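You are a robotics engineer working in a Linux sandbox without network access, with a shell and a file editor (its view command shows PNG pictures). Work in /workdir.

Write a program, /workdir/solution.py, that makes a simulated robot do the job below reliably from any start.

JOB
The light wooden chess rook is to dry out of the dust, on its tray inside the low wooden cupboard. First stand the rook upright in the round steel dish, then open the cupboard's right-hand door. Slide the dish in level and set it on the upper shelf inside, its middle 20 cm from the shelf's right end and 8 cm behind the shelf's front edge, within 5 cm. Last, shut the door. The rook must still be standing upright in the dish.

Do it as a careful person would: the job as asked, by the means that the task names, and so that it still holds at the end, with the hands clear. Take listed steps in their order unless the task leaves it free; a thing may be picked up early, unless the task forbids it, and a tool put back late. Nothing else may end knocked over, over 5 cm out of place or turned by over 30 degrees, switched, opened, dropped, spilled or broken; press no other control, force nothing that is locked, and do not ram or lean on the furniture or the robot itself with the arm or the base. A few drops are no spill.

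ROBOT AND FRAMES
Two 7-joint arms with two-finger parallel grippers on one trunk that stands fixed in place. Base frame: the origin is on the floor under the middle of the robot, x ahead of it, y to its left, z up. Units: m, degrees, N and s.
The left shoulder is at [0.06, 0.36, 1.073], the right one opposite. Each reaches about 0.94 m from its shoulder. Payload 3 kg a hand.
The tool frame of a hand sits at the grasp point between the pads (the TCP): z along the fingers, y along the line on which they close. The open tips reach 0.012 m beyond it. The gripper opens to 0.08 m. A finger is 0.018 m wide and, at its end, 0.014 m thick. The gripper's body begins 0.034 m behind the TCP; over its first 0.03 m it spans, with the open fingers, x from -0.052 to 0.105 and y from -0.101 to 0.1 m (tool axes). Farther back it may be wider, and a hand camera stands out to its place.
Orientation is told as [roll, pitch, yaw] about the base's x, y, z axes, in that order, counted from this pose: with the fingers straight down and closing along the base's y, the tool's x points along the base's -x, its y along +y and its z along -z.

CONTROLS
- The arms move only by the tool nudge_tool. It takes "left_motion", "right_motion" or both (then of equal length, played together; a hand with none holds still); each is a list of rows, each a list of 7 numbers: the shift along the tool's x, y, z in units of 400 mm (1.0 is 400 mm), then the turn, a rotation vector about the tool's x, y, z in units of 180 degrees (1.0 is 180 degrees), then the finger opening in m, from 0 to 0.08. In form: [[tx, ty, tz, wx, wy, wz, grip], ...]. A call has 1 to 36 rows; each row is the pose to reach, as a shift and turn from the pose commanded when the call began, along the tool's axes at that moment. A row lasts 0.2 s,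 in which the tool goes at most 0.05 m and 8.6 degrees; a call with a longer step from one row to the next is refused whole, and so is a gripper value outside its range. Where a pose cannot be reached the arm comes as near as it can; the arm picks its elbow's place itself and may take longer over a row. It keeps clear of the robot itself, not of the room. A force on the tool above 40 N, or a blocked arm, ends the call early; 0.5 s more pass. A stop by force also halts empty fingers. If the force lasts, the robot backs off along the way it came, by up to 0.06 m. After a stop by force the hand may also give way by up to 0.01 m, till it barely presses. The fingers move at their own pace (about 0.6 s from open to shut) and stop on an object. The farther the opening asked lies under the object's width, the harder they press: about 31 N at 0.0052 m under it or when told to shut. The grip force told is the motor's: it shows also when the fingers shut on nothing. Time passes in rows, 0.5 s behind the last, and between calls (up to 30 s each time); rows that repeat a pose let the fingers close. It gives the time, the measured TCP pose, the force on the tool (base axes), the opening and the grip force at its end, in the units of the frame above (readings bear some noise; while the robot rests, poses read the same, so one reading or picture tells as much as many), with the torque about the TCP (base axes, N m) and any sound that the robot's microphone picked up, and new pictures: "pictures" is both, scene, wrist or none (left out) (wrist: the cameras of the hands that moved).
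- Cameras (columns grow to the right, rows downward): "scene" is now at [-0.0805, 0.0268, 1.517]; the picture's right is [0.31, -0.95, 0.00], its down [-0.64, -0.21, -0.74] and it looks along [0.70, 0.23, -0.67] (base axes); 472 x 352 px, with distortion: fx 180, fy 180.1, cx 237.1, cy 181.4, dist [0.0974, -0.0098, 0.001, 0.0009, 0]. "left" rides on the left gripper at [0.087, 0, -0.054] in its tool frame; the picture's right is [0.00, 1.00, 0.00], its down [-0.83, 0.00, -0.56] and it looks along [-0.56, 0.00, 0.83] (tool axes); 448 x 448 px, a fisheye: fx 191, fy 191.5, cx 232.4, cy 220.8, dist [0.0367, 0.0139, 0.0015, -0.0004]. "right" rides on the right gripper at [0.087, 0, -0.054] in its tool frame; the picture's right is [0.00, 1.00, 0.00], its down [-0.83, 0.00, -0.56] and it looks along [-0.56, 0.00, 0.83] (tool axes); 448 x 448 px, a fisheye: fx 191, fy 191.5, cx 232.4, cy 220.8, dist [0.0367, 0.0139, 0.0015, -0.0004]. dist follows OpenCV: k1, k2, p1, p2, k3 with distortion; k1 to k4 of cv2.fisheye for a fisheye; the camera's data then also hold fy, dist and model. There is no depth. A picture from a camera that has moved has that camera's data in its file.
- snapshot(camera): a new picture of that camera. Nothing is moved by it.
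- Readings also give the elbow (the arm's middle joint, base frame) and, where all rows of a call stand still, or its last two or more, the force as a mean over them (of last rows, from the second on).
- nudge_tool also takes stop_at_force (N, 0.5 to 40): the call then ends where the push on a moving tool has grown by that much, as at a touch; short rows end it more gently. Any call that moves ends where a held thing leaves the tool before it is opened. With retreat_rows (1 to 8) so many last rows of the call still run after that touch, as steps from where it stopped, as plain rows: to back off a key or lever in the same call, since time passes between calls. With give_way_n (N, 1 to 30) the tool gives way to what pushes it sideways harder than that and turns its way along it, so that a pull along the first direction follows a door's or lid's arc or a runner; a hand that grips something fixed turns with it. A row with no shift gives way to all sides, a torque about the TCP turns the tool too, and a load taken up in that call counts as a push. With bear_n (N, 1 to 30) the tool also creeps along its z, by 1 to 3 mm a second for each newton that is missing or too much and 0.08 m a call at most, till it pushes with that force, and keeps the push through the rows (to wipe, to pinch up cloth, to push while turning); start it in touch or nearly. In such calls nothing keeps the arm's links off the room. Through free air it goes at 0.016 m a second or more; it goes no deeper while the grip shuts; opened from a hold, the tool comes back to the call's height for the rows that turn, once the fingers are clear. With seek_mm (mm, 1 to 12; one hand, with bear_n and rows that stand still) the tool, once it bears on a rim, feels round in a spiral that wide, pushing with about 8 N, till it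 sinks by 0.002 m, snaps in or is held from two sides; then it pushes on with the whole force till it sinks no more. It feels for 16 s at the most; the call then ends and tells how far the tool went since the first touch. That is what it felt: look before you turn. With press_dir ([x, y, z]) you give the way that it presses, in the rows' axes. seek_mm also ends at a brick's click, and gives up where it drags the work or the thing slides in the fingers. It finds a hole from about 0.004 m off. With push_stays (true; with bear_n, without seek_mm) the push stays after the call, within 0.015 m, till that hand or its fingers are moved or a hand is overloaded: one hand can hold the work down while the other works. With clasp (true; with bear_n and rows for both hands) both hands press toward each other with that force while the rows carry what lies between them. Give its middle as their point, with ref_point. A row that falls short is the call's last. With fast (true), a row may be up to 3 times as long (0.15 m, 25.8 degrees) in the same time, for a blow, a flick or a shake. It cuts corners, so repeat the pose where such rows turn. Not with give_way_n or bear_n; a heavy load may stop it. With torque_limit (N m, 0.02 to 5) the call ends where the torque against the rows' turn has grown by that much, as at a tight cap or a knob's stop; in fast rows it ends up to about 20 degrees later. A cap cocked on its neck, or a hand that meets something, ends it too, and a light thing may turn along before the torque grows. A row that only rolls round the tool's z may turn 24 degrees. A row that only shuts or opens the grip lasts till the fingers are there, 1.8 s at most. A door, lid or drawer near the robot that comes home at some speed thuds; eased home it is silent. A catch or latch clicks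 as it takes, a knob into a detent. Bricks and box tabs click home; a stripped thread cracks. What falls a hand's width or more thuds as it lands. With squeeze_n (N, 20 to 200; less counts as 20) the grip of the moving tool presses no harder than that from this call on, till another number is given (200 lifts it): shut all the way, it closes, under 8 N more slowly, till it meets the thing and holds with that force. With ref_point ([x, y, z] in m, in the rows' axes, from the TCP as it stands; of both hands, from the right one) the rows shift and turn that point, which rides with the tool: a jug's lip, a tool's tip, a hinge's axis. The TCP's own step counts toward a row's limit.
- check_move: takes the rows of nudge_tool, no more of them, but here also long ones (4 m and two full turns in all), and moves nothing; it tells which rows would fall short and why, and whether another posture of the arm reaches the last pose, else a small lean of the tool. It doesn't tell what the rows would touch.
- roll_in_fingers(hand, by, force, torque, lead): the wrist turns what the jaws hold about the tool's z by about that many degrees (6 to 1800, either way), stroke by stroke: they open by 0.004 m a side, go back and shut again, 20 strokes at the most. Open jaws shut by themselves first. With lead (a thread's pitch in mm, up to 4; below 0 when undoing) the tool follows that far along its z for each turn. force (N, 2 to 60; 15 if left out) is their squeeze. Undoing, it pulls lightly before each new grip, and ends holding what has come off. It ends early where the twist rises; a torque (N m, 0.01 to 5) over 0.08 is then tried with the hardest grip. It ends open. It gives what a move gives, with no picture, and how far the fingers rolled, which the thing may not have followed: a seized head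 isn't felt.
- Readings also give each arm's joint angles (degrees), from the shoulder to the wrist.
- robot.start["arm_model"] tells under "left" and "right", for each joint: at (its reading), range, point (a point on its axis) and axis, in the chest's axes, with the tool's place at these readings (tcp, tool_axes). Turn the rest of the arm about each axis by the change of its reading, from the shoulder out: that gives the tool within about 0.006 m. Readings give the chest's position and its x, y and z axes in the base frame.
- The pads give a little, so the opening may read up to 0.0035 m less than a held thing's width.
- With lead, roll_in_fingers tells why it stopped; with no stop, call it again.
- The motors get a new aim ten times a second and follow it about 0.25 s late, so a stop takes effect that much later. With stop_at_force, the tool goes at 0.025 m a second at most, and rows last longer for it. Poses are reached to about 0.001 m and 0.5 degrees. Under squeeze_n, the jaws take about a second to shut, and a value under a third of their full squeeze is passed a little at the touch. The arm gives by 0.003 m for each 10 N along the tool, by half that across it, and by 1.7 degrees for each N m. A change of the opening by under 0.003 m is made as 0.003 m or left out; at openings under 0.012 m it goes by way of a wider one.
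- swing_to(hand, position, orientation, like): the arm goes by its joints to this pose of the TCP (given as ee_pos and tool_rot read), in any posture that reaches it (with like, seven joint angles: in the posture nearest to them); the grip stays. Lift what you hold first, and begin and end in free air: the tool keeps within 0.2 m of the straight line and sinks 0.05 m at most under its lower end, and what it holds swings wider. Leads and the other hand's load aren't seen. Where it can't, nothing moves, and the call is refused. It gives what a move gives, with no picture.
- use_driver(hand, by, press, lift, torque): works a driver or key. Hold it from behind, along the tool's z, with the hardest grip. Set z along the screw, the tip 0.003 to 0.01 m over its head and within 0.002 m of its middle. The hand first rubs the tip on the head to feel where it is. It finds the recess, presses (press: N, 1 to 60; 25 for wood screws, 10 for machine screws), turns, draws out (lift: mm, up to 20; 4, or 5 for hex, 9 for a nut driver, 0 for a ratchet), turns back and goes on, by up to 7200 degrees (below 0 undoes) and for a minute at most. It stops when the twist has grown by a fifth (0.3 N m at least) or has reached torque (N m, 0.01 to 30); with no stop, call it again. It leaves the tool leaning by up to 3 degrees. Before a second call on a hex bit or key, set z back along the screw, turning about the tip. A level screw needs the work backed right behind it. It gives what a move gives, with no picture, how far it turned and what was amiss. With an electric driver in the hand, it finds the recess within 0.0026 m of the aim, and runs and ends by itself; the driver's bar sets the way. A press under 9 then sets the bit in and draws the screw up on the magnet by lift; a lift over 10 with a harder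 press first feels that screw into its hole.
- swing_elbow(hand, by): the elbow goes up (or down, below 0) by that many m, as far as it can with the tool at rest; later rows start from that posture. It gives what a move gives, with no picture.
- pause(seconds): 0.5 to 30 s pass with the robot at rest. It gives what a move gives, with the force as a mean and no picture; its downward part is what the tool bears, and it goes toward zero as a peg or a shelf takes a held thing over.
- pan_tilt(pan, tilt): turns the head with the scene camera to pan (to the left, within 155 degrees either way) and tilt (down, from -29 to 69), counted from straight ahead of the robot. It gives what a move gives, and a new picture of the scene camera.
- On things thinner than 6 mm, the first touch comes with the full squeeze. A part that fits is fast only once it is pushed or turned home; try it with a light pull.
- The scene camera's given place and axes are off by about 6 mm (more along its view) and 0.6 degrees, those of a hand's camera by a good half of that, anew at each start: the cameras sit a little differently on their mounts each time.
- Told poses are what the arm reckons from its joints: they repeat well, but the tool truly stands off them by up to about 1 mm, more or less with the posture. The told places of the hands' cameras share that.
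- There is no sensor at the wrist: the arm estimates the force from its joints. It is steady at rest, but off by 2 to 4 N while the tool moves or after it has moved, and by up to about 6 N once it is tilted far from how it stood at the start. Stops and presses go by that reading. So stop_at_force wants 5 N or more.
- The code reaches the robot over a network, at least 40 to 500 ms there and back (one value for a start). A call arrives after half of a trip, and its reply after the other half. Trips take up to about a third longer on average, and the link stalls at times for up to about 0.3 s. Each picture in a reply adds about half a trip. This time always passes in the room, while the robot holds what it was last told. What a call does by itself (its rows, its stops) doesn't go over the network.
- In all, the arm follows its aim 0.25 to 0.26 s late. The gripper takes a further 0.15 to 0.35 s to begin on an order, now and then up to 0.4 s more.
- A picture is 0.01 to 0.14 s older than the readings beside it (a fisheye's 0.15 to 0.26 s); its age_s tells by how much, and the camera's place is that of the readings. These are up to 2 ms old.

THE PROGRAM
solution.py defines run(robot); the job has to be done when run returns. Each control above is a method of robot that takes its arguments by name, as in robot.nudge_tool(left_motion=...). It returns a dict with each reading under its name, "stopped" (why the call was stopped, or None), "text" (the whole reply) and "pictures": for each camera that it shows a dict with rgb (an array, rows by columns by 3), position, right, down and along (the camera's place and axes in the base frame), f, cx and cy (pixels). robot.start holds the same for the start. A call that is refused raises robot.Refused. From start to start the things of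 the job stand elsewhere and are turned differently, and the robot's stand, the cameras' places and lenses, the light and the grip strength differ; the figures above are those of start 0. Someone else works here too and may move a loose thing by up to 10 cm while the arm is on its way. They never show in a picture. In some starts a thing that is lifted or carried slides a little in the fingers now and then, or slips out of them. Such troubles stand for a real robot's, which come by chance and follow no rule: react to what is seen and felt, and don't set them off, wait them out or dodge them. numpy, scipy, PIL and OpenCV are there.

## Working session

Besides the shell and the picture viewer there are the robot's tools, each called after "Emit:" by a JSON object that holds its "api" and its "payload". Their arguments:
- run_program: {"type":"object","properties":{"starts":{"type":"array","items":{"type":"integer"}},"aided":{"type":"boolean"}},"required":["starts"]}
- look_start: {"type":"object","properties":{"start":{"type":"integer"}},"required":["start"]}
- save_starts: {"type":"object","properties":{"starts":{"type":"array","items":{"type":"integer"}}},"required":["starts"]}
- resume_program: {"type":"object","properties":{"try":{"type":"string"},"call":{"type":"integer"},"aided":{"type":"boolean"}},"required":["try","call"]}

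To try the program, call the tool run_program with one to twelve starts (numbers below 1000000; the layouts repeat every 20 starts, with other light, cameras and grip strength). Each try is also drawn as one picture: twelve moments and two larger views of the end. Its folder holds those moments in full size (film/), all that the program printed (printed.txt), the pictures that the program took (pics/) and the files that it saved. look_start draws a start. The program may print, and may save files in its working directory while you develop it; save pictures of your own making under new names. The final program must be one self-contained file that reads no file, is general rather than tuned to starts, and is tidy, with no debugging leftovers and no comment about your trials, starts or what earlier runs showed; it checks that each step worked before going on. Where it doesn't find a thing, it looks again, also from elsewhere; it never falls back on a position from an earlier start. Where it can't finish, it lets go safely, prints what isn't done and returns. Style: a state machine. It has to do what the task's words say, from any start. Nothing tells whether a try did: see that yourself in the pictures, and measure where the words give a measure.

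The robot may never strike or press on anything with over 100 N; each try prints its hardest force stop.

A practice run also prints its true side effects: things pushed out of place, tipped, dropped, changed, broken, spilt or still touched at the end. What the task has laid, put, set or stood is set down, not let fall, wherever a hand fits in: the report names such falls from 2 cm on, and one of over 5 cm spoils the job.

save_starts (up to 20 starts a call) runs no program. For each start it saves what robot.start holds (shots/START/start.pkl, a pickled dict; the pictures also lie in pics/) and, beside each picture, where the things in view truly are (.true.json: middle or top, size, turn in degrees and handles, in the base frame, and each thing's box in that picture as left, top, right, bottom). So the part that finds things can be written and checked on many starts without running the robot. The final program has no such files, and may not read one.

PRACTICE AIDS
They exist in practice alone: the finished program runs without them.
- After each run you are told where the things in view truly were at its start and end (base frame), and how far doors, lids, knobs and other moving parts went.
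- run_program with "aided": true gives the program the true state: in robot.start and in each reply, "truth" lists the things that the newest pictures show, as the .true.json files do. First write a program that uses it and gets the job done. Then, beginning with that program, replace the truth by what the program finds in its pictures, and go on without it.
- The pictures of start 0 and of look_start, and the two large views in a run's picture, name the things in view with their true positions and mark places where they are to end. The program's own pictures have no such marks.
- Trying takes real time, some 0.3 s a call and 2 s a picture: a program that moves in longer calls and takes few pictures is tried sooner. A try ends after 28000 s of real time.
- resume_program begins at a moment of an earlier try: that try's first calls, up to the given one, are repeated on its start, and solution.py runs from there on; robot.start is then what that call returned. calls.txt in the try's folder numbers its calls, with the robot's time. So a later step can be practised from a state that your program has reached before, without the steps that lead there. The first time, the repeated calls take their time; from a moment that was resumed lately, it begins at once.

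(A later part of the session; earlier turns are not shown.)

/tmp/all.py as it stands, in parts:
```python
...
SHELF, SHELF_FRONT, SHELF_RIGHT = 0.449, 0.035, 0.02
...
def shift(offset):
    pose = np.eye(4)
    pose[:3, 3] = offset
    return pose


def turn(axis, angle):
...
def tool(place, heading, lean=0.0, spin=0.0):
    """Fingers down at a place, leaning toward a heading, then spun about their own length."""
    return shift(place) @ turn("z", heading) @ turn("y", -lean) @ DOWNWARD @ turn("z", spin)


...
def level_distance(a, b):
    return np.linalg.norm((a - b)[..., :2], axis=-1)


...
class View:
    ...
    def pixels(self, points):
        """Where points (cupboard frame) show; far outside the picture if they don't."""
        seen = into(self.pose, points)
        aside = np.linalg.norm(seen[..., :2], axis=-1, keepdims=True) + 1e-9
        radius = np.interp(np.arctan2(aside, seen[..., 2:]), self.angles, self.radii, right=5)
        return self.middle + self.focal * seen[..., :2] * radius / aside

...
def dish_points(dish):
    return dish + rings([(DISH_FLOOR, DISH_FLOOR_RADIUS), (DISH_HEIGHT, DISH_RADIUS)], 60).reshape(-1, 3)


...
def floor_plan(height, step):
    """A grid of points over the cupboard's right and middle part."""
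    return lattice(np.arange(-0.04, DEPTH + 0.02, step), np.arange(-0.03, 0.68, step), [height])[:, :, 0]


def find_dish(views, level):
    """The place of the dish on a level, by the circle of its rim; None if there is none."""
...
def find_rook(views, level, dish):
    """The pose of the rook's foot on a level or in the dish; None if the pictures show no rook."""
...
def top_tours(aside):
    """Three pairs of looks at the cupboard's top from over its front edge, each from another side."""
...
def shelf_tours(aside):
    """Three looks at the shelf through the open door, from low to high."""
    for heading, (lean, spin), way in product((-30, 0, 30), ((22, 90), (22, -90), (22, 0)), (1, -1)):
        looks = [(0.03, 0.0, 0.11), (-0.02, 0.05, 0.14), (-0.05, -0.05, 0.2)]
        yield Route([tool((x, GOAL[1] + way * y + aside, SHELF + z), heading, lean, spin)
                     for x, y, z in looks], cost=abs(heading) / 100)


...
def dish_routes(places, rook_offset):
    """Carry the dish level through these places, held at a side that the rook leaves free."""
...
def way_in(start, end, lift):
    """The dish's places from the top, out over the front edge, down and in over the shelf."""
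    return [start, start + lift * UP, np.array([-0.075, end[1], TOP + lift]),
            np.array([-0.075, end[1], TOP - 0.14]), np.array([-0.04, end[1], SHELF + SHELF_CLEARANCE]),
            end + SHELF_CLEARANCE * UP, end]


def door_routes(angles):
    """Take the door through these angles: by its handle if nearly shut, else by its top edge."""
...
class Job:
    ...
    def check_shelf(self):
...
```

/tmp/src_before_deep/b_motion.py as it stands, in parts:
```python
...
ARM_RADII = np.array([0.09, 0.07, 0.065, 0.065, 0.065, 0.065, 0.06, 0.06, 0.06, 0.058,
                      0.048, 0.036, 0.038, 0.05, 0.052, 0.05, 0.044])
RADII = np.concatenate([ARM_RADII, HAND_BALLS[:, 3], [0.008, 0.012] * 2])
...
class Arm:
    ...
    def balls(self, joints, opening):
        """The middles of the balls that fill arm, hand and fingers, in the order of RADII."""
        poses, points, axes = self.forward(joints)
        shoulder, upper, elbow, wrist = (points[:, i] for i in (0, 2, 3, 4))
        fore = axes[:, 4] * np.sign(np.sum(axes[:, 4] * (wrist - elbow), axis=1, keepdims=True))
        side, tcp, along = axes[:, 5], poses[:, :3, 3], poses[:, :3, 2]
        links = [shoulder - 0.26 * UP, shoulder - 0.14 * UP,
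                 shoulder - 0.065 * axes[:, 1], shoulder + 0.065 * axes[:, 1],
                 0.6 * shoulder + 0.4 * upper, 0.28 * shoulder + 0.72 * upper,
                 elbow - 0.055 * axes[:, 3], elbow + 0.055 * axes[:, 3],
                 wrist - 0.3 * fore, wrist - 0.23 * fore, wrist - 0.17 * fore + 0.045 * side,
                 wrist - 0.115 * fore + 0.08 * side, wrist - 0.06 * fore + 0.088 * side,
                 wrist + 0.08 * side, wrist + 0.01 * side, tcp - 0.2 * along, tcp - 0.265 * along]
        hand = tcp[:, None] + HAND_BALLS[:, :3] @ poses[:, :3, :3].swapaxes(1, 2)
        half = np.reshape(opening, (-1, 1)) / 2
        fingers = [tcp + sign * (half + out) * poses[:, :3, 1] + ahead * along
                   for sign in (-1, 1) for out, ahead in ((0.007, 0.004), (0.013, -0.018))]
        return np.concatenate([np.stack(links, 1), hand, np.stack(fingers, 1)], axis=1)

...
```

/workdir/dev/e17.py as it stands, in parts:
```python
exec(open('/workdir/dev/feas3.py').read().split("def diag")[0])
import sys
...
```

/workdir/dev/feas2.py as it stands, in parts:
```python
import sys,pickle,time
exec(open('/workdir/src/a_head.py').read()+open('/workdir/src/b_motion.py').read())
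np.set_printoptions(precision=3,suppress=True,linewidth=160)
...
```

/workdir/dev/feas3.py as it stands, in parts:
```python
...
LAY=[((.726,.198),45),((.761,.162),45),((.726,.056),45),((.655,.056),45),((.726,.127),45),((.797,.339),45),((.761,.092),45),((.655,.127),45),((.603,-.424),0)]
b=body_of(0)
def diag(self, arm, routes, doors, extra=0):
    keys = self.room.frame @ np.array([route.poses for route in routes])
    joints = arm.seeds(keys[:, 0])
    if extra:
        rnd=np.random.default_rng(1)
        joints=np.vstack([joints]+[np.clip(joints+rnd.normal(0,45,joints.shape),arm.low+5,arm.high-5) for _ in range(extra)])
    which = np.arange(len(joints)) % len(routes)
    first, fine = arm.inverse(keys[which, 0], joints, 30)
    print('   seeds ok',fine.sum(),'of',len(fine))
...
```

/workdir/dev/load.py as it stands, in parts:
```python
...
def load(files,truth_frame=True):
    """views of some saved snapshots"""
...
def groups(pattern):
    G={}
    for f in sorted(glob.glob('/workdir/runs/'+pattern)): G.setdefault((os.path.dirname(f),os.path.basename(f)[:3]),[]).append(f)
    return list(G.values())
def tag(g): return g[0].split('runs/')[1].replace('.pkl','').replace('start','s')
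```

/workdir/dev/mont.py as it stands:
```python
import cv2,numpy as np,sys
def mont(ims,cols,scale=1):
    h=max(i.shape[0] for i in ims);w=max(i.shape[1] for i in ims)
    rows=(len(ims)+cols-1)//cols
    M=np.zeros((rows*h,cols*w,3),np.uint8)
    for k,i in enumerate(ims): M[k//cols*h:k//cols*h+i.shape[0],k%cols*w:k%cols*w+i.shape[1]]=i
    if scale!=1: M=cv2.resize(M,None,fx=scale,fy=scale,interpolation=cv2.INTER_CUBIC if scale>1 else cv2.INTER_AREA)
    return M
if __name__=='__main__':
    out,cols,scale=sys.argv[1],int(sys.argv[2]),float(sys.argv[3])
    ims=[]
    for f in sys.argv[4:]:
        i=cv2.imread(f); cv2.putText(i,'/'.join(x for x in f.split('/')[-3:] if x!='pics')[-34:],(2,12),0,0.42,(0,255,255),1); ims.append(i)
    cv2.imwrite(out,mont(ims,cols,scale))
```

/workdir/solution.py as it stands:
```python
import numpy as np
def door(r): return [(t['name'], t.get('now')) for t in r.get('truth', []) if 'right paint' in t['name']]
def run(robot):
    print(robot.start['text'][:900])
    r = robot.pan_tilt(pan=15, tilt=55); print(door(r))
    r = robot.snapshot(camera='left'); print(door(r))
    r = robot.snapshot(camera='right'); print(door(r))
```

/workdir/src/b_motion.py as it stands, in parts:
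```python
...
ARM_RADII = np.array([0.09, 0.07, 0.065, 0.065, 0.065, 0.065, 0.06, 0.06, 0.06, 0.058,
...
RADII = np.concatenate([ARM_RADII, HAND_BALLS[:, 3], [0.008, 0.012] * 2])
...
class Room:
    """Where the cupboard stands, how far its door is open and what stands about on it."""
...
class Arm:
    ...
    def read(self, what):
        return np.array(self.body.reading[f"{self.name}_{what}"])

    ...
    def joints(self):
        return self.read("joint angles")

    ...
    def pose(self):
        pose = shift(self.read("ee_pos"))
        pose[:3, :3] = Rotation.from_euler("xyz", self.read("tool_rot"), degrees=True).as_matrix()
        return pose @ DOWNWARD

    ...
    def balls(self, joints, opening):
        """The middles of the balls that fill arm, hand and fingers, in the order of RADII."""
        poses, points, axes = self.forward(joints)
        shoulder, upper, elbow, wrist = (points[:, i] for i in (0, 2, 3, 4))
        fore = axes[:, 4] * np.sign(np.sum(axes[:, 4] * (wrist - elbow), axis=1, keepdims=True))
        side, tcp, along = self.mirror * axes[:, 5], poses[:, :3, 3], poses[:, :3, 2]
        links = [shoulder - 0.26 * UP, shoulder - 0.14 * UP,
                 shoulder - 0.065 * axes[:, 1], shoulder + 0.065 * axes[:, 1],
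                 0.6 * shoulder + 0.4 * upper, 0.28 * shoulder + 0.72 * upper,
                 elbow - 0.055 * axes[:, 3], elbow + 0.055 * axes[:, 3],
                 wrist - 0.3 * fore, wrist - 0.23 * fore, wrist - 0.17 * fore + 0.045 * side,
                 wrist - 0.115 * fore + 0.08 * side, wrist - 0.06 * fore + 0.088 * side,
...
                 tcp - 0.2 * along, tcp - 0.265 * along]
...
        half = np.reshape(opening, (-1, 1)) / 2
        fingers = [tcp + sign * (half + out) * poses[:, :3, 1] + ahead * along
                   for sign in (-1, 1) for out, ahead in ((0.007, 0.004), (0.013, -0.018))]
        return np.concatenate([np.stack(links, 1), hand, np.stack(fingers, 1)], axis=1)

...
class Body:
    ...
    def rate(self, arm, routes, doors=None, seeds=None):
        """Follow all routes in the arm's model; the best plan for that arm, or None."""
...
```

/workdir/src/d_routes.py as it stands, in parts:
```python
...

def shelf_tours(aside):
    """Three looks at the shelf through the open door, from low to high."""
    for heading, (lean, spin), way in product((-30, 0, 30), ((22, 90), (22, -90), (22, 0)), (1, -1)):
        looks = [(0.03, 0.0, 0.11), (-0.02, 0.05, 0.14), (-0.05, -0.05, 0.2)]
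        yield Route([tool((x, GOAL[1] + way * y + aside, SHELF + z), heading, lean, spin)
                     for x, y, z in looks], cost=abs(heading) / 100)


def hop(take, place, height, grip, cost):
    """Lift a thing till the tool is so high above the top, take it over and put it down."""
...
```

View /tmp/b.png

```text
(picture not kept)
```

```bash
cd /workdir && python3 - <<'EOF'
p='src/b_motion.py'; s=open(p).read()
if "wrist + 0.04 * side" not in s:
    s=s.replace("0.048, 0.036, 0.038, 0.05, 0.052, 0.05, 0.044])","0.048, 0.036, 0.038, 0.05, 0.05, 0.052, 0.05, 0.044])")
    s=s.replace("wrist + 0.08 * side, wrist + 0.01 * side, tcp - 0.2 * along, tcp - 0.265 * along]","wrist + 0.08 * side, wrist + 0.04 * side, wrist - 0.006 * side,\n                 tcp - 0.2 * along, tcp - 0.265 * along]")
    open(p,'w').write(s)
EOF
grep -n "mirror\|0.04 \* side" src/b_motion.py
cat > dev/feas4.py <<'EOF'
exec(open('/workdir/dev/feas3.py').read().split("def diag")[0])
import sys
def rep(name,arm,R,doors=None):
    R=list(R); t=time.time(); p=b.rate(arm,R,doors)
    print('  ',name.ljust(8),arm.name[0],p and ([i for i,r in enumerate(R) if r.poses is p.poses][0],round(float(p.cost),2),b.dbg[0][[0,1,3,4]],p.joints.round().astype(int),int(b.dbg[2])),'%.1f'%(time.time()-t))
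for piv,yaw in [LAY[i] for i in map(int,sys.argv[1:])]:
    b.room=Room(shift([*piv,0])@turn('z',yaw)); print('==',piv,yaw); b.room.door=90
    arm=b.arms[0 if yaw else 1]
    for dish in ([.134,.279,.8],[.09,.36,.8]):
        rep('dish',arm,dish_routes(way_in(np.array(dish),GOAL,.018),np.array([.006,0,0])))
    rep('shelf',arm,shelf_tours(0))
    rep('top',arm,top_tours(0))
    for a,c in ((0,22),(22,90),(90,22),(22,0)):
        ang=np.linspace(a,c,9); b.room.door=a
        ps=[b.rate(x,list(door_routes(ang)),[a,*ang,c]) for x in b.arms]
        print('   door',a,c,[p and round(float(p.cost),2) for p in ps],end='')
    print()
EOF
(python3 dev/feas4.py 0 1 2 3 > /tmp/f1.txt 2>&1 &  python3 dev/feas4.py 4 5 6 7 8 > /tmp/f2.txt 2>&1; wait); cat /tmp/f1.txt /tmp/f2.txt | sed 's/array//g; s/  */ /g'
```

```text
83:        self.mirror = -1 if name == "left" else 1    # the left arm is the right one's mirror image
146:        side, tcp, along = self.mirror * axes[:, 5], poses[:, :3, 3], poses[:, :3, 2]
153:                 wrist + 0.08 * side, wrist + 0.04 * side, wrist - 0.006 * side,
155:        hand = tcp[:, None] + HAND_BALLS[:, :3] * [1, self.mirror, 1] @ poses[:, :3, :3].swapaxes(1, 2)
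== (0.726, 0.198) 45
 dish l (278, 1.38, ([ 0.035, 0.035, 12.252, 36.618]), ([ 50, 24, -52, 136, -17, 26, -26]), 226) 6.3
 dish l (278, 1.47, ([ 0.035, 0.048, 12.196, 34.911]), ([ 68, 15, -75, 151, -32, 20, -18]), 160) 6.6
 shelf l (13, 1.55, ([ 0.016, 0.017, 29.393, 36.198]), ([ 29, 70, -23, 111, -5, 3, 10]), 25) 0.1
 top l (0, 1.12, ([ 0.062, 0.187, 13.405, 25.363]), ([-50, -17, 30, 148, 25, 44, -79]), 63) 0.2
 door 0 22 [0.2, 1.79] door 22 90 [0.13, 0.46] door 90 22 [0.23, 0.43] door 22 0 [0.2, 1.83]
== (0.761, 0.162) 45
 dish l (428, 1.42, ([ 0.035, 0.024, 12.013, 36.245]), ([ 38, 35, -37, 109, -5, 53, -5]), 334) 6.9
 dish l (398, 1.47, ([ 0.035, 0.041, 11.64 , 36.961]), ([ 51, 26, -50, 130, -7, 44, -4]), 259) 7.0
 shelf l (11, 1.15, ([ 0.024, 0.049, 18.617, 35.924]), ([ 29, 72, -20, 108, 11, -7, 59]), 32) 0.1
 top l (2, 0.63, ([ 0.033, 0.212, 23.288, 26.528]), ([-71, -20, 58, 144, 34, 44, -64]), 50) 0.1
 door 0 22 [0.2, 0.9] door 22 90 [0.12, 0.16] door 90 22 [0.22, 0.15] door 22 0 [0.19, 0.7]
== (0.726, 0.056) 45
 dish l (428, 1.39, ([ 0.035, 0.024, 12.772, 37.14 ]), ([ 55, 35, -43, 112, 2, 56, 0]), 307) 6.8
 dish l (428, 1.4, ([ 0.034, 0.041, 13.072, 37.067]), ([ 63, 21, -49, 132, -8, 49, 8]), 252) 6.4
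 shelf l (11, 0.93, ([ 0.024, 0.049, 25.57 , 35.765]), ([ 46, 73, -22, 109, 25, -3, 59]), 36) 0.1
 top l (2, 1.2, ([ 0.043, 0.202, 8.934, 24.013]), ([-26, -22, 28, 154, 23, 38, -42]), 29) 0.1
 door 0 22 [0.2, 0.57] door 22 90 [0.16, 0.08] door 90 22 [0.21, 0.11] door 22 0 [0.2, 0.46]
== (0.655, 0.056) 45
 dish l (398, 1.32, ([ 0.033, 0.024, 14.752, 37.087]), ([ 72, 31, -57, 127, 5, 52, 0]), 190) 6.2
 dish l (548, 1.35, ([ 0.033, 0.023, 14.857, 36.691]), ([ 69, 24, -57, 132, 8, 58, 22]), 129) 5.0
 shelf l (11, 1.16, ([ 0.024, 0.049, 18.878, 36.554]), ([ 49, 69, -21, 122, 11, -12, 76]), 21) 0.1
 top l (0, 1.67, ([ 0.058, 0.162, 6.273, 24.685]), ([ -5, -35, 5, 166, 14, 42, -51]), 32) 0.1
 door 0 22 [0.21, 0.87] door 22 90 [0.18, 0.1] door 90 22 [0.21, 0.12] door 22 0 [0.22, 0.89]
== (0.726, 0.127) 45
 dish l (278, 1.31, ([ 0.035, 0.035, 13.12 , 36.937]), ([ 56, 23, -50, 134, -17, 31, -19]), 275) 6.6
 dish l (278, 1.4, ([ 0.035, 0.048, 13.022, 36.953]), ([ 73, 11, -70, 150, -36, 28, -6]), 210) 6.2
 shelf l (11, 1.2, ([ 0.024, 0.049, 17.729, 36.167]), ([ 36, 71, -22, 114, 4, -10, 70]), 21) 0.1
 top l (8, 1.01, ([ 0.072, 0.206, 15.216, 19.418]), ([-29, -19, 20, 153, 16, 36, -32]), 42) 0.1
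 door 0 22 [0.18, 0.48] door 22 90 [0.12, 0.1] door 90 22 [0.24, 0.11] door 22 0 [0.19, 0.47]
== (0.797, 0.339) 45
 dish l (278, 1.62, ([ 0.035, 0.035, 8.521, 35.884]), ([ 11, 30, -29, 118, -23, 27, -35]), 561) 6.7
 dish l (428, 1.68, ([ 0.033, 0.041, 8.986, 34.568]), ([ 9, 27, -27, 118, -22, 42, -11]), 550) 6.7
 shelf l (10, 1.26, ([ 0.024, 0.04 , 15.856, 35.395]), ([ 4, 74, -16, 98, 4, -7, 42]), 60) 0.1
 top l (8, 0.58, ([ 0.237, 0.214, 23.19 , 22.137]), ([-23, 6, -7, 126, 11, 41, -48]), 82) 0.4
 door 0 22 [0.2, None] door 22 90 [0.1, None] door 90 22 [0.19, None] door 22 0 [0.19, None]
== (0.761, 0.092) 45
 dish l (398, 1.46, ([ 0.035, 0.024, 11.549, 37.175]), ([ 48, 38, -42, 106, 2, 57, -4]), 348) 7.0
 dish l (278, 1.44, ([ 0.034, 0.048, 11.892, 37.134]), ([ 61, 14, -54, 143, -30, 31, -8]), 291) 6.9
 shelf l (11, 0.93, ([ 0.024, 0.049, 24.938, 35.405]), ([ 38, 73, -22, 105, 13, -2, 65]), 42) 0.1
 top l (14, 0.98, ([ 0.084, 0.216, 22.654, 21.368]), ([-40, -14, 37, 147, 14, 35, -9]), 44) 0.2
 door 0 22 [0.21, 0.39] door 22 90 [0.16, 0.1] door 90 22 [0.21, 0.1] door 22 0 [0.2, 0.36]
== (0.655, 0.127) 45
 dish l (398, 1.35, ([ 0.035, 0.024, 13.857, 31.793]), ([ 70, 31, -61, 131, 5, 47, -7]), 125) 6.2
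 dish l (548, 1.39, ([ 0.035, 0.023, 13.901, 35.937]), ([ 63, 23, -60, 135, 5, 55, 16]), 95) 4.7
 shelf l (13, 1.56, ([ 0.016, 0.017, 28.111, 36.565]), ([ 42, 67, -23, 122, 5, -1, 12]), 20) 0.1
 top l (2, 1.56, ([ 0.048, 0.151, 4.366, 24.935]), ([-15, -32, 4, 165, 12, 40, -46]), 17) 0.1
 door 0 22 [0.2, 0.84] door 22 90 [0.22, 0.09] door 90 22 [0.24, 0.11] door 22 0 [0.2, 0.88]
== (0.603, -0.424) 0
 dish r (167, 1.69, ([ 0.024, 0.024, 11.447, 32.827]), ([ 49, 40, -25, 97, -14, 49, -18]), 174) 6.0
 dish r (17, 1.77, ([ 0.023, 0.023, 11.07 , 31.992]), ([ 44, 55, -13, 63, -9, 80, 11]), 184) 6.1
 shelf r (5, 1.74, ([ 0.016, 0.033, 18.57 , 36.565]), ([ 44, 75, -20, 100, 36, -3, 34]), 48) 0.1
 top r (2, 0.43, ([ 0.113, 0.212, 35.073, 20.171]), ([ 81, 44, -63, 94, 31, 67, 82]), 87) 0.2
 door 0 22 [0.24, 1.23] door 22 90 [1.73, 0.47] door 90 22 [1.56, 0.49] door 22 0 [0.24, 2.47]
```

```bash
cd /workdir && grep -l "leant" runs/*/log.txt; cat runs/01[346]*/log.txt | grep -o "\['[^]]*'\]" | sed 's/[0-9.]\+/N/g' | sort | uniq -c | sort -rn | cut -c1-220 | head -20
sed -i 's/looks = \[(0.03, 0.0, 0.11), (-0.02, 0.05, 0.14)/looks = [(0.015, 0.0, 0.11), (-0.02, 0.05, 0.14)/' src/d_routes.py; grep -n "looks = " src/d_routes.py
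for s in 4 7 14 18 39; do echo start $s; grep -A12 "== .* check_shelf" runs/016_start$s/log.txt | grep "snap\|cpu" | tail -2 | sed 's/array//g; s/  */ /g' | cut -c1-170; done
```

```text
runs/016_start11/log.txt
     57 ['stops so far: N']
     10 ['heard: click']
      3 ['stopped in row N (right hand): the held thing left the tool; the commanded pose is now the measured one']
      1 ['the left forearm leant on something, up to N N', 'stops so far: N', 'stopped in row N (left hand): the arm was blocked; the commanded pose is now the measured one']
      1 ['stopped in row N (left hand): the held thing left the tool; the commanded pose is now the measured one']
      1 ['heard: thud, thud', 'stopped in row N (right hand): the held thing left the tool; the commanded pose is now the measured one']
      1 ['heard: click', 'stops so far: N']
18:        looks = [(0.05, 0.40, -swing, 10), (-0.04, 0.30, 0, 20), (0.05, 0.20, swing, 10)]
35:        looks = [(0.015, 0.0, 0.11), (-0.02, 0.05, 0.14), (-0.05, -0.05, 0.2)]
start 4
 snap 24 [(([0.1216, 0.2135, 0.491 ]), 0), (([0.1174, 0.2135, 0.466 ]), 0)] 90.8
 cpu 2.4 dish [0.116 0.216 0.449] rook (([0.119, 0.216, 0.463]), ([0., 0., 1.])) door 90.0 plan ('left', 1.19, False)
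start 7
 snap 24 [(([0.1223, 0.2157, 0.491 ]), 0), (([0.116, 0.215, 0.466]), 0)] 90.2
 cpu 2.3 dish [0.116 0.216 0.449] rook (([0.1205, 0.2164, 0.463 ]), ([0., 0., 1.])) door 90.00000000000001 plan ('left', 1.12, False)
start 14
 snap 24 [(([0.1223, 0.2199, 0.491 ]), 0), (([0.116 , 0.2206, 0.466 ]), 0)] 90.6
 cpu 2.2 dish [0.117 0.223 0.449] rook (([0.1219, 0.223 , 0.463 ]), ([0., 0., 1.])) door 90.00000000000001 plan ('left', 1.12, False)
start 18
 snap 24 [(([0.1223, 0.2128, 0.491 ]), 0), (([0.1167, 0.2171, 0.466 ]), 0)] 89.9
 cpu 2.0 dish [0.101 0.219 0.449] rook (([0.1221, 0.2149, 0.463 ]), ([0., 0., 1.])) door 90.0 plan ('left', 0.75, False)
start 39
 snap 24 [(([0.12 , 0.221, 0.491]), 0), (([0.116, 0.219, 0.466]), 0)] 90.1
 cpu 2.3 dish [0.116 0.22 0.449] rook (([0.1181, 0.2237, 0.463 ]), ([0., 0., 1.])) door 90.0 plan ('right', 1.51, False)
```

```bash
cd /workdir && cat > dev/e20.py <<'EOF'
exec(open('/workdir/dev/load.py').read())
ims=[]
for g in groups('0[01][0-9]_*/v*check_shelf.pkl'):
    if len(g)<3: continue
    b,V=load(g,False)
    if not b.truth: continue
    d=find_dish(V,SHELF); sc=find_dish.score; G=floor_plan(SHELF,.001)
    near=level_distance(G,b.dish)<.007
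    r=d is not None and find_rook(V,SHELF,d)
    f=sorted(find_rook.fits,key=lambda f:f.fun)
    print(tag(g),None if d is None else np.round(1000*(d-b.dish))[:2],'true %.2f rival %.2f'%(sc[near].max() if near.any() else 0,sc[~near].max()),'rook %.2f other %.2f'%(min(x.fun for x in f if len(x.x)==2),min(x.fun for x in f if len(x.x)>2)),[np.round(v.pose[:3,3],2).tolist() for v in V])
    if '016_start18' in g[0] or '016_start4/' in g[0]:
        for v in V:
            im=v.rgb[...,::-1].copy()
            for p in v.pixels(dish_points(d)[60::2]): cv2.circle(im,tuple(int(round(x)) for x in p),0,(0,0,255),-1)
            ims.append(im)
cv2.imwrite('/tmp/b.png',mont(ims,3,1.15))
EOF
python3 dev/e20.py
```

```text
011_s0/v12_21_check_shelf [-3. -2.] true 0.41 rival 0.36 rook -0.80 other -0.78 [[-0.12, 0.22, 0.6], [-0.17, 0.18, 0.66], [-0.23, 0.26, 0.79]]
013_s1/v28_96_check_shelf [-4.  1.] true 0.61 rival 0.50 rook -0.84 other -0.74 [[0.01, 0.31, 0.61], [-0.04, 0.26, 0.64], [-0.07, 0.35, 0.7]]
013_s8/v22_76_check_shelf [1. 3.] true 0.46 rival 0.41 rook -0.84 other -0.81 [[-0.07, 0.22, 0.58], [-0.12, 0.27, 0.61], [-0.15, 0.17, 0.67]]
014_s12/v09_22_check_shelf [2. 1.] true 0.56 rival 0.46 rook -0.86 other -0.74 [[0.01, 0.3, 0.61], [-0.04, 0.25, 0.64], [-0.07, 0.35, 0.7]]
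014_s19/v12_35_check_shelf None true 0.00 rival 0.11 rook -0.86 other -0.74 [[-0.06, 0.27, 0.58], [-0.11, 0.22, 0.61], [-0.14, 0.32, 0.67]]
014_s19/v16_50_check_shelf None true 0.00 rival 0.13 rook -0.86 other -0.74 [[0.06, 0.27, 0.61], [0.01, 0.32, 0.64], [-0.02, 0.22, 0.7]]
014_s19/v18_59_check_shelf None true 0.00 rival 0.19 rook -0.86 other -0.74 [[-0.03, 0.16, 0.61], [-0.08, 0.21, 0.64], [-0.11, 0.1, 0.7]]
014_s19/v20_68_check_shelf None true 0.00 rival 0.17 rook -0.86 other -0.74 [[-0.03, 0.19, 0.61], [-0.08, 0.24, 0.64], [-0.11, 0.14, 0.7]]
014_s19/v24_83_check_shelf None true 0.00 rival 0.15 rook -0.86 other -0.74 [[-0.03, 0.16, 0.61], [-0.08, 0.11, 0.64], [-0.11, 0.2, 0.7]]
014_s19/v26_92_check_shelf None true 0.00 rival 0.16 rook -0.86 other -0.74 [[-0.03, 0.19, 0.61], [-0.08, 0.14, 0.64], [-0.11, 0.24, 0.7]]
014_s3/v09_22_check_shelf [2. 3.] true 0.45 rival 0.44 rook -0.84 other -0.79 [[-0.07, 0.22, 0.57], [-0.12, 0.17, 0.6], [-0.15, 0.27, 0.66]]
014_s8/v09_22_check_shelf [1. 3.] true 0.50 rival 0.40 rook -0.87 other -0.82 [[-0.07, 0.22, 0.58], [-0.12, 0.17, 0.61], [-0.15, 0.27, 0.67]]
016_s11/v11_29_check_shelf [-1.  3.] true 0.50 rival 0.41 rook -0.83 other -0.76 [[0.01, 0.33, 0.6], [-0.04, 0.38, 0.63], [-0.07, 0.28, 0.69]]
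016_s14/v09_22_check_shelf [1. 2.] true 0.45 rival 0.39 rook -0.87 other -0.84 [[-0.07, 0.22, 0.58], [-0.12, 0.27, 0.61], [-0.15, 0.17, 0.67]]
016_s18/v09_22_check_shelf [-16.   2.] true 0.40 rival 0.42 rook -0.81 other -0.79 [[-0.07, 0.22, 0.58], [-0.12, 0.17, 0.61], [-0.15, 0.27, 0.67]]
016_s39/v09_22_check_shelf [0. 1.] true 0.56 rival 0.42 rook -0.84 other -0.76 [[-0.03, 0.16, 0.61], [-0.08, 0.11, 0.64], [-0.11, 0.21, 0.7]]
016_s4/v09_22_check_shelf [-1.  2.] true 0.60 rival 0.45 rook -0.85 other -0.75 [[0.01, 0.3, 0.6], [-0.04, 0.25, 0.63], [-0.07, 0.35, 0.69]]
016_s7/v09_22_check_shelf [0. 1.] true 0.59 rival 0.45 rook -0.83 other -0.75 [[0.02, 0.31, 0.61], [-0.03, 0.26, 0.64], [-0.06, 0.36, 0.7]]
```

View /tmp/b.png

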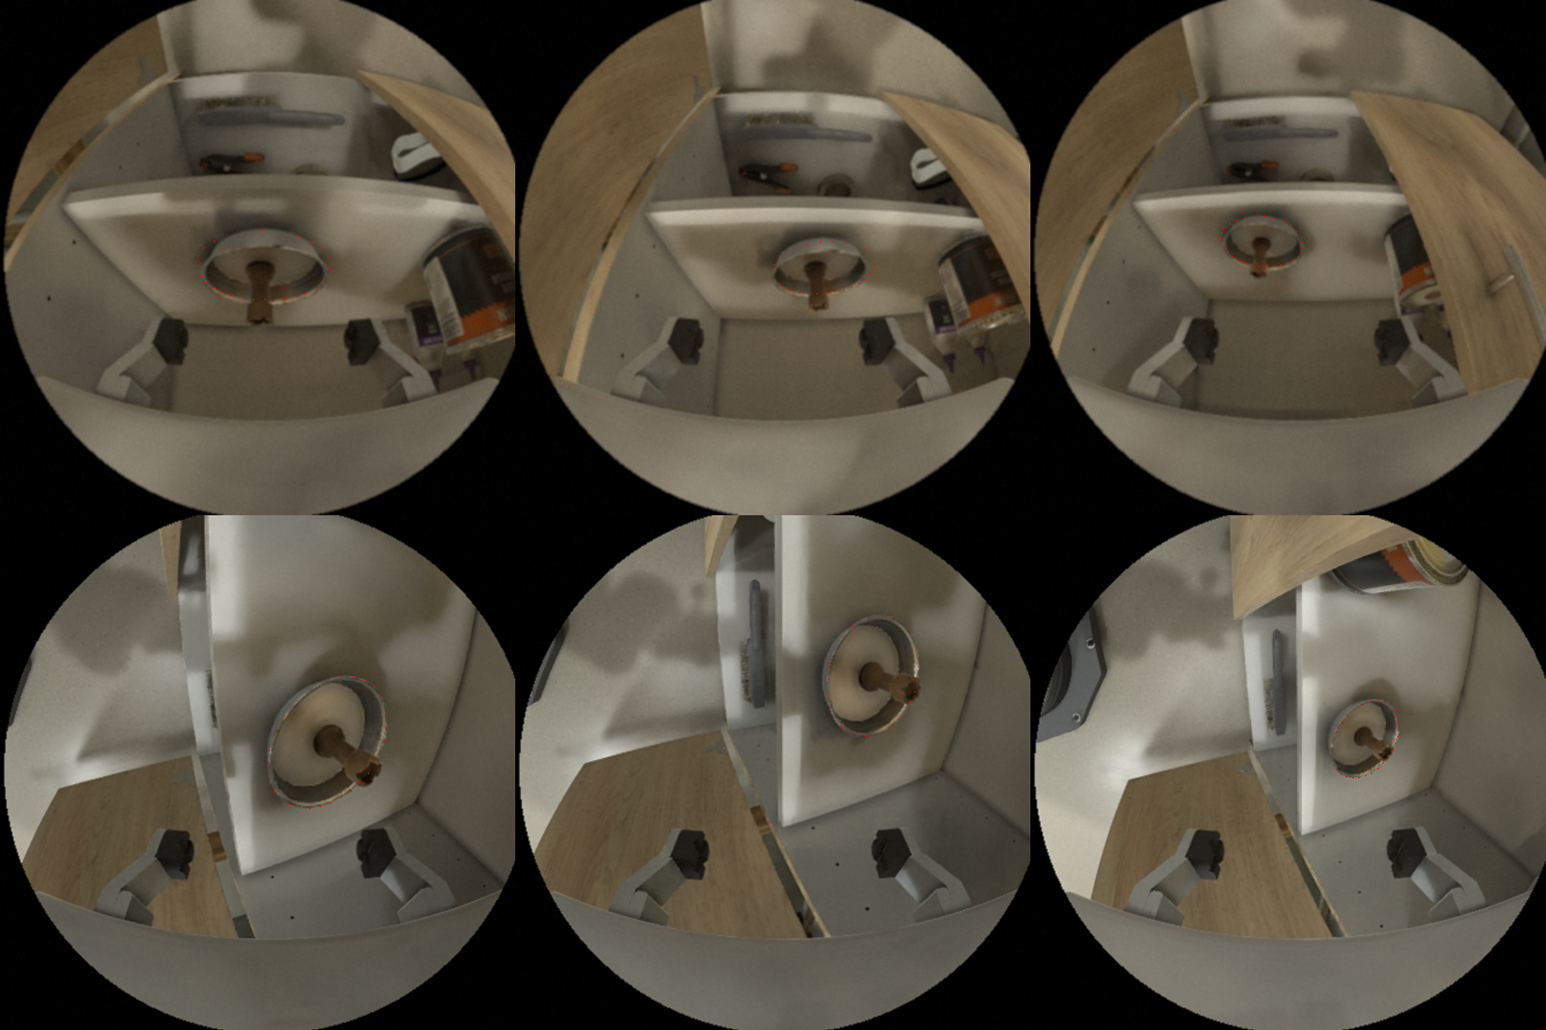

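```bash
cd /workdir && python3 - <<'EOF'
p='src/d_routes.py'; s=open(p).read()
old=s[s.index('def shelf_tours'):s.index('def hop')]
new='''def shelf_tours(aside):
    """Three looks at the shelf through the open door, from low to high, the camera at the hand's side."""
    for heading, spin, way in product(range(-30, 31, 15), (90, -90), (1, -1)):
        looks = [(0.015, 0.0, 0.11), (-0.02, 0.05, 0.14), (-0.05, -0.05, 0.2)]
        yield Route([tool((x, GOAL[1] + way * y + aside, SHELF + z), heading, DISH_FLARE, spin)
                     for x, y, z in looks], cost=abs(heading) / 100)


'''
open(p,'w').write(s.replace(old,new))
EOF
cat > /tmp/f5.py <<'EOF'
exec(open('/workdir/dev/feas4.py').read().split("for piv,yaw")[0])
for piv,yaw in LAY:
    b.room=Room(shift([*piv,0])@turn('z',yaw)); b.room.door=90
    rep('shelf',b.arms[0 if yaw else 1],shelf_tours(0))
EOF
python3 /tmp/f5.py | sed 's/array//g; s/  */ /g'; cat src/*.py dev/wrap.py > solution.py
```

```text
 shelf l (13, 0.93, ([ 0.035, 0.013, 20.423, 36.439]), ([ 31, 70, -24, 115, -7, -6, 0]), 26) 0.1
 shelf l (13, 0.75, ([ 0.035, 0.013, 26.295, 35.7 ]), ([ 36, 73, -23, 107, 16, 1, -17]), 48) 0.1
 shelf l (9, 0.65, ([ 0.037, 0.012, 25.224, 36.01 ]), ([ 51, 74, -22, 108, 43, -1, -43]), 38) 0.1
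 shelf l (13, 0.78, ([ 0.035, 0.013, 26.65 , 36.83 ]), ([ 61, 72, -23, 116, 53, 2, -32]), 30) 0.1
 shelf l (13, 0.76, ([ 0.035, 0.013, 26.85 , 35.965]), ([ 38, 70, -24, 113, -10, -1, 9]), 40) 0.1
 shelf l (12, 0.81, ([ 0.035, 0.013, 22.757, 36.713]), ([ 10, 74, -21, 99, -1, -2, -24]), 74) 0.1
 shelf l (8, 0.68, ([ 0.037, 0.012, 22.672, 37.034]), ([ 40, 73, -22, 107, 13, -3, -24]), 38) 0.1
 shelf l (13, 0.97, ([ 0.035, 0.013, 19.405, 36.763]), ([ 44, 69, -22, 125, 10, -10, -4]), 21) 0.1
 shelf r (3, 1.2, ([ 0.028, 0.017, 18.89 , 38.059]), ([ 41, 73, -21, 106, -1, -6, -23]), 63) 0.1
```

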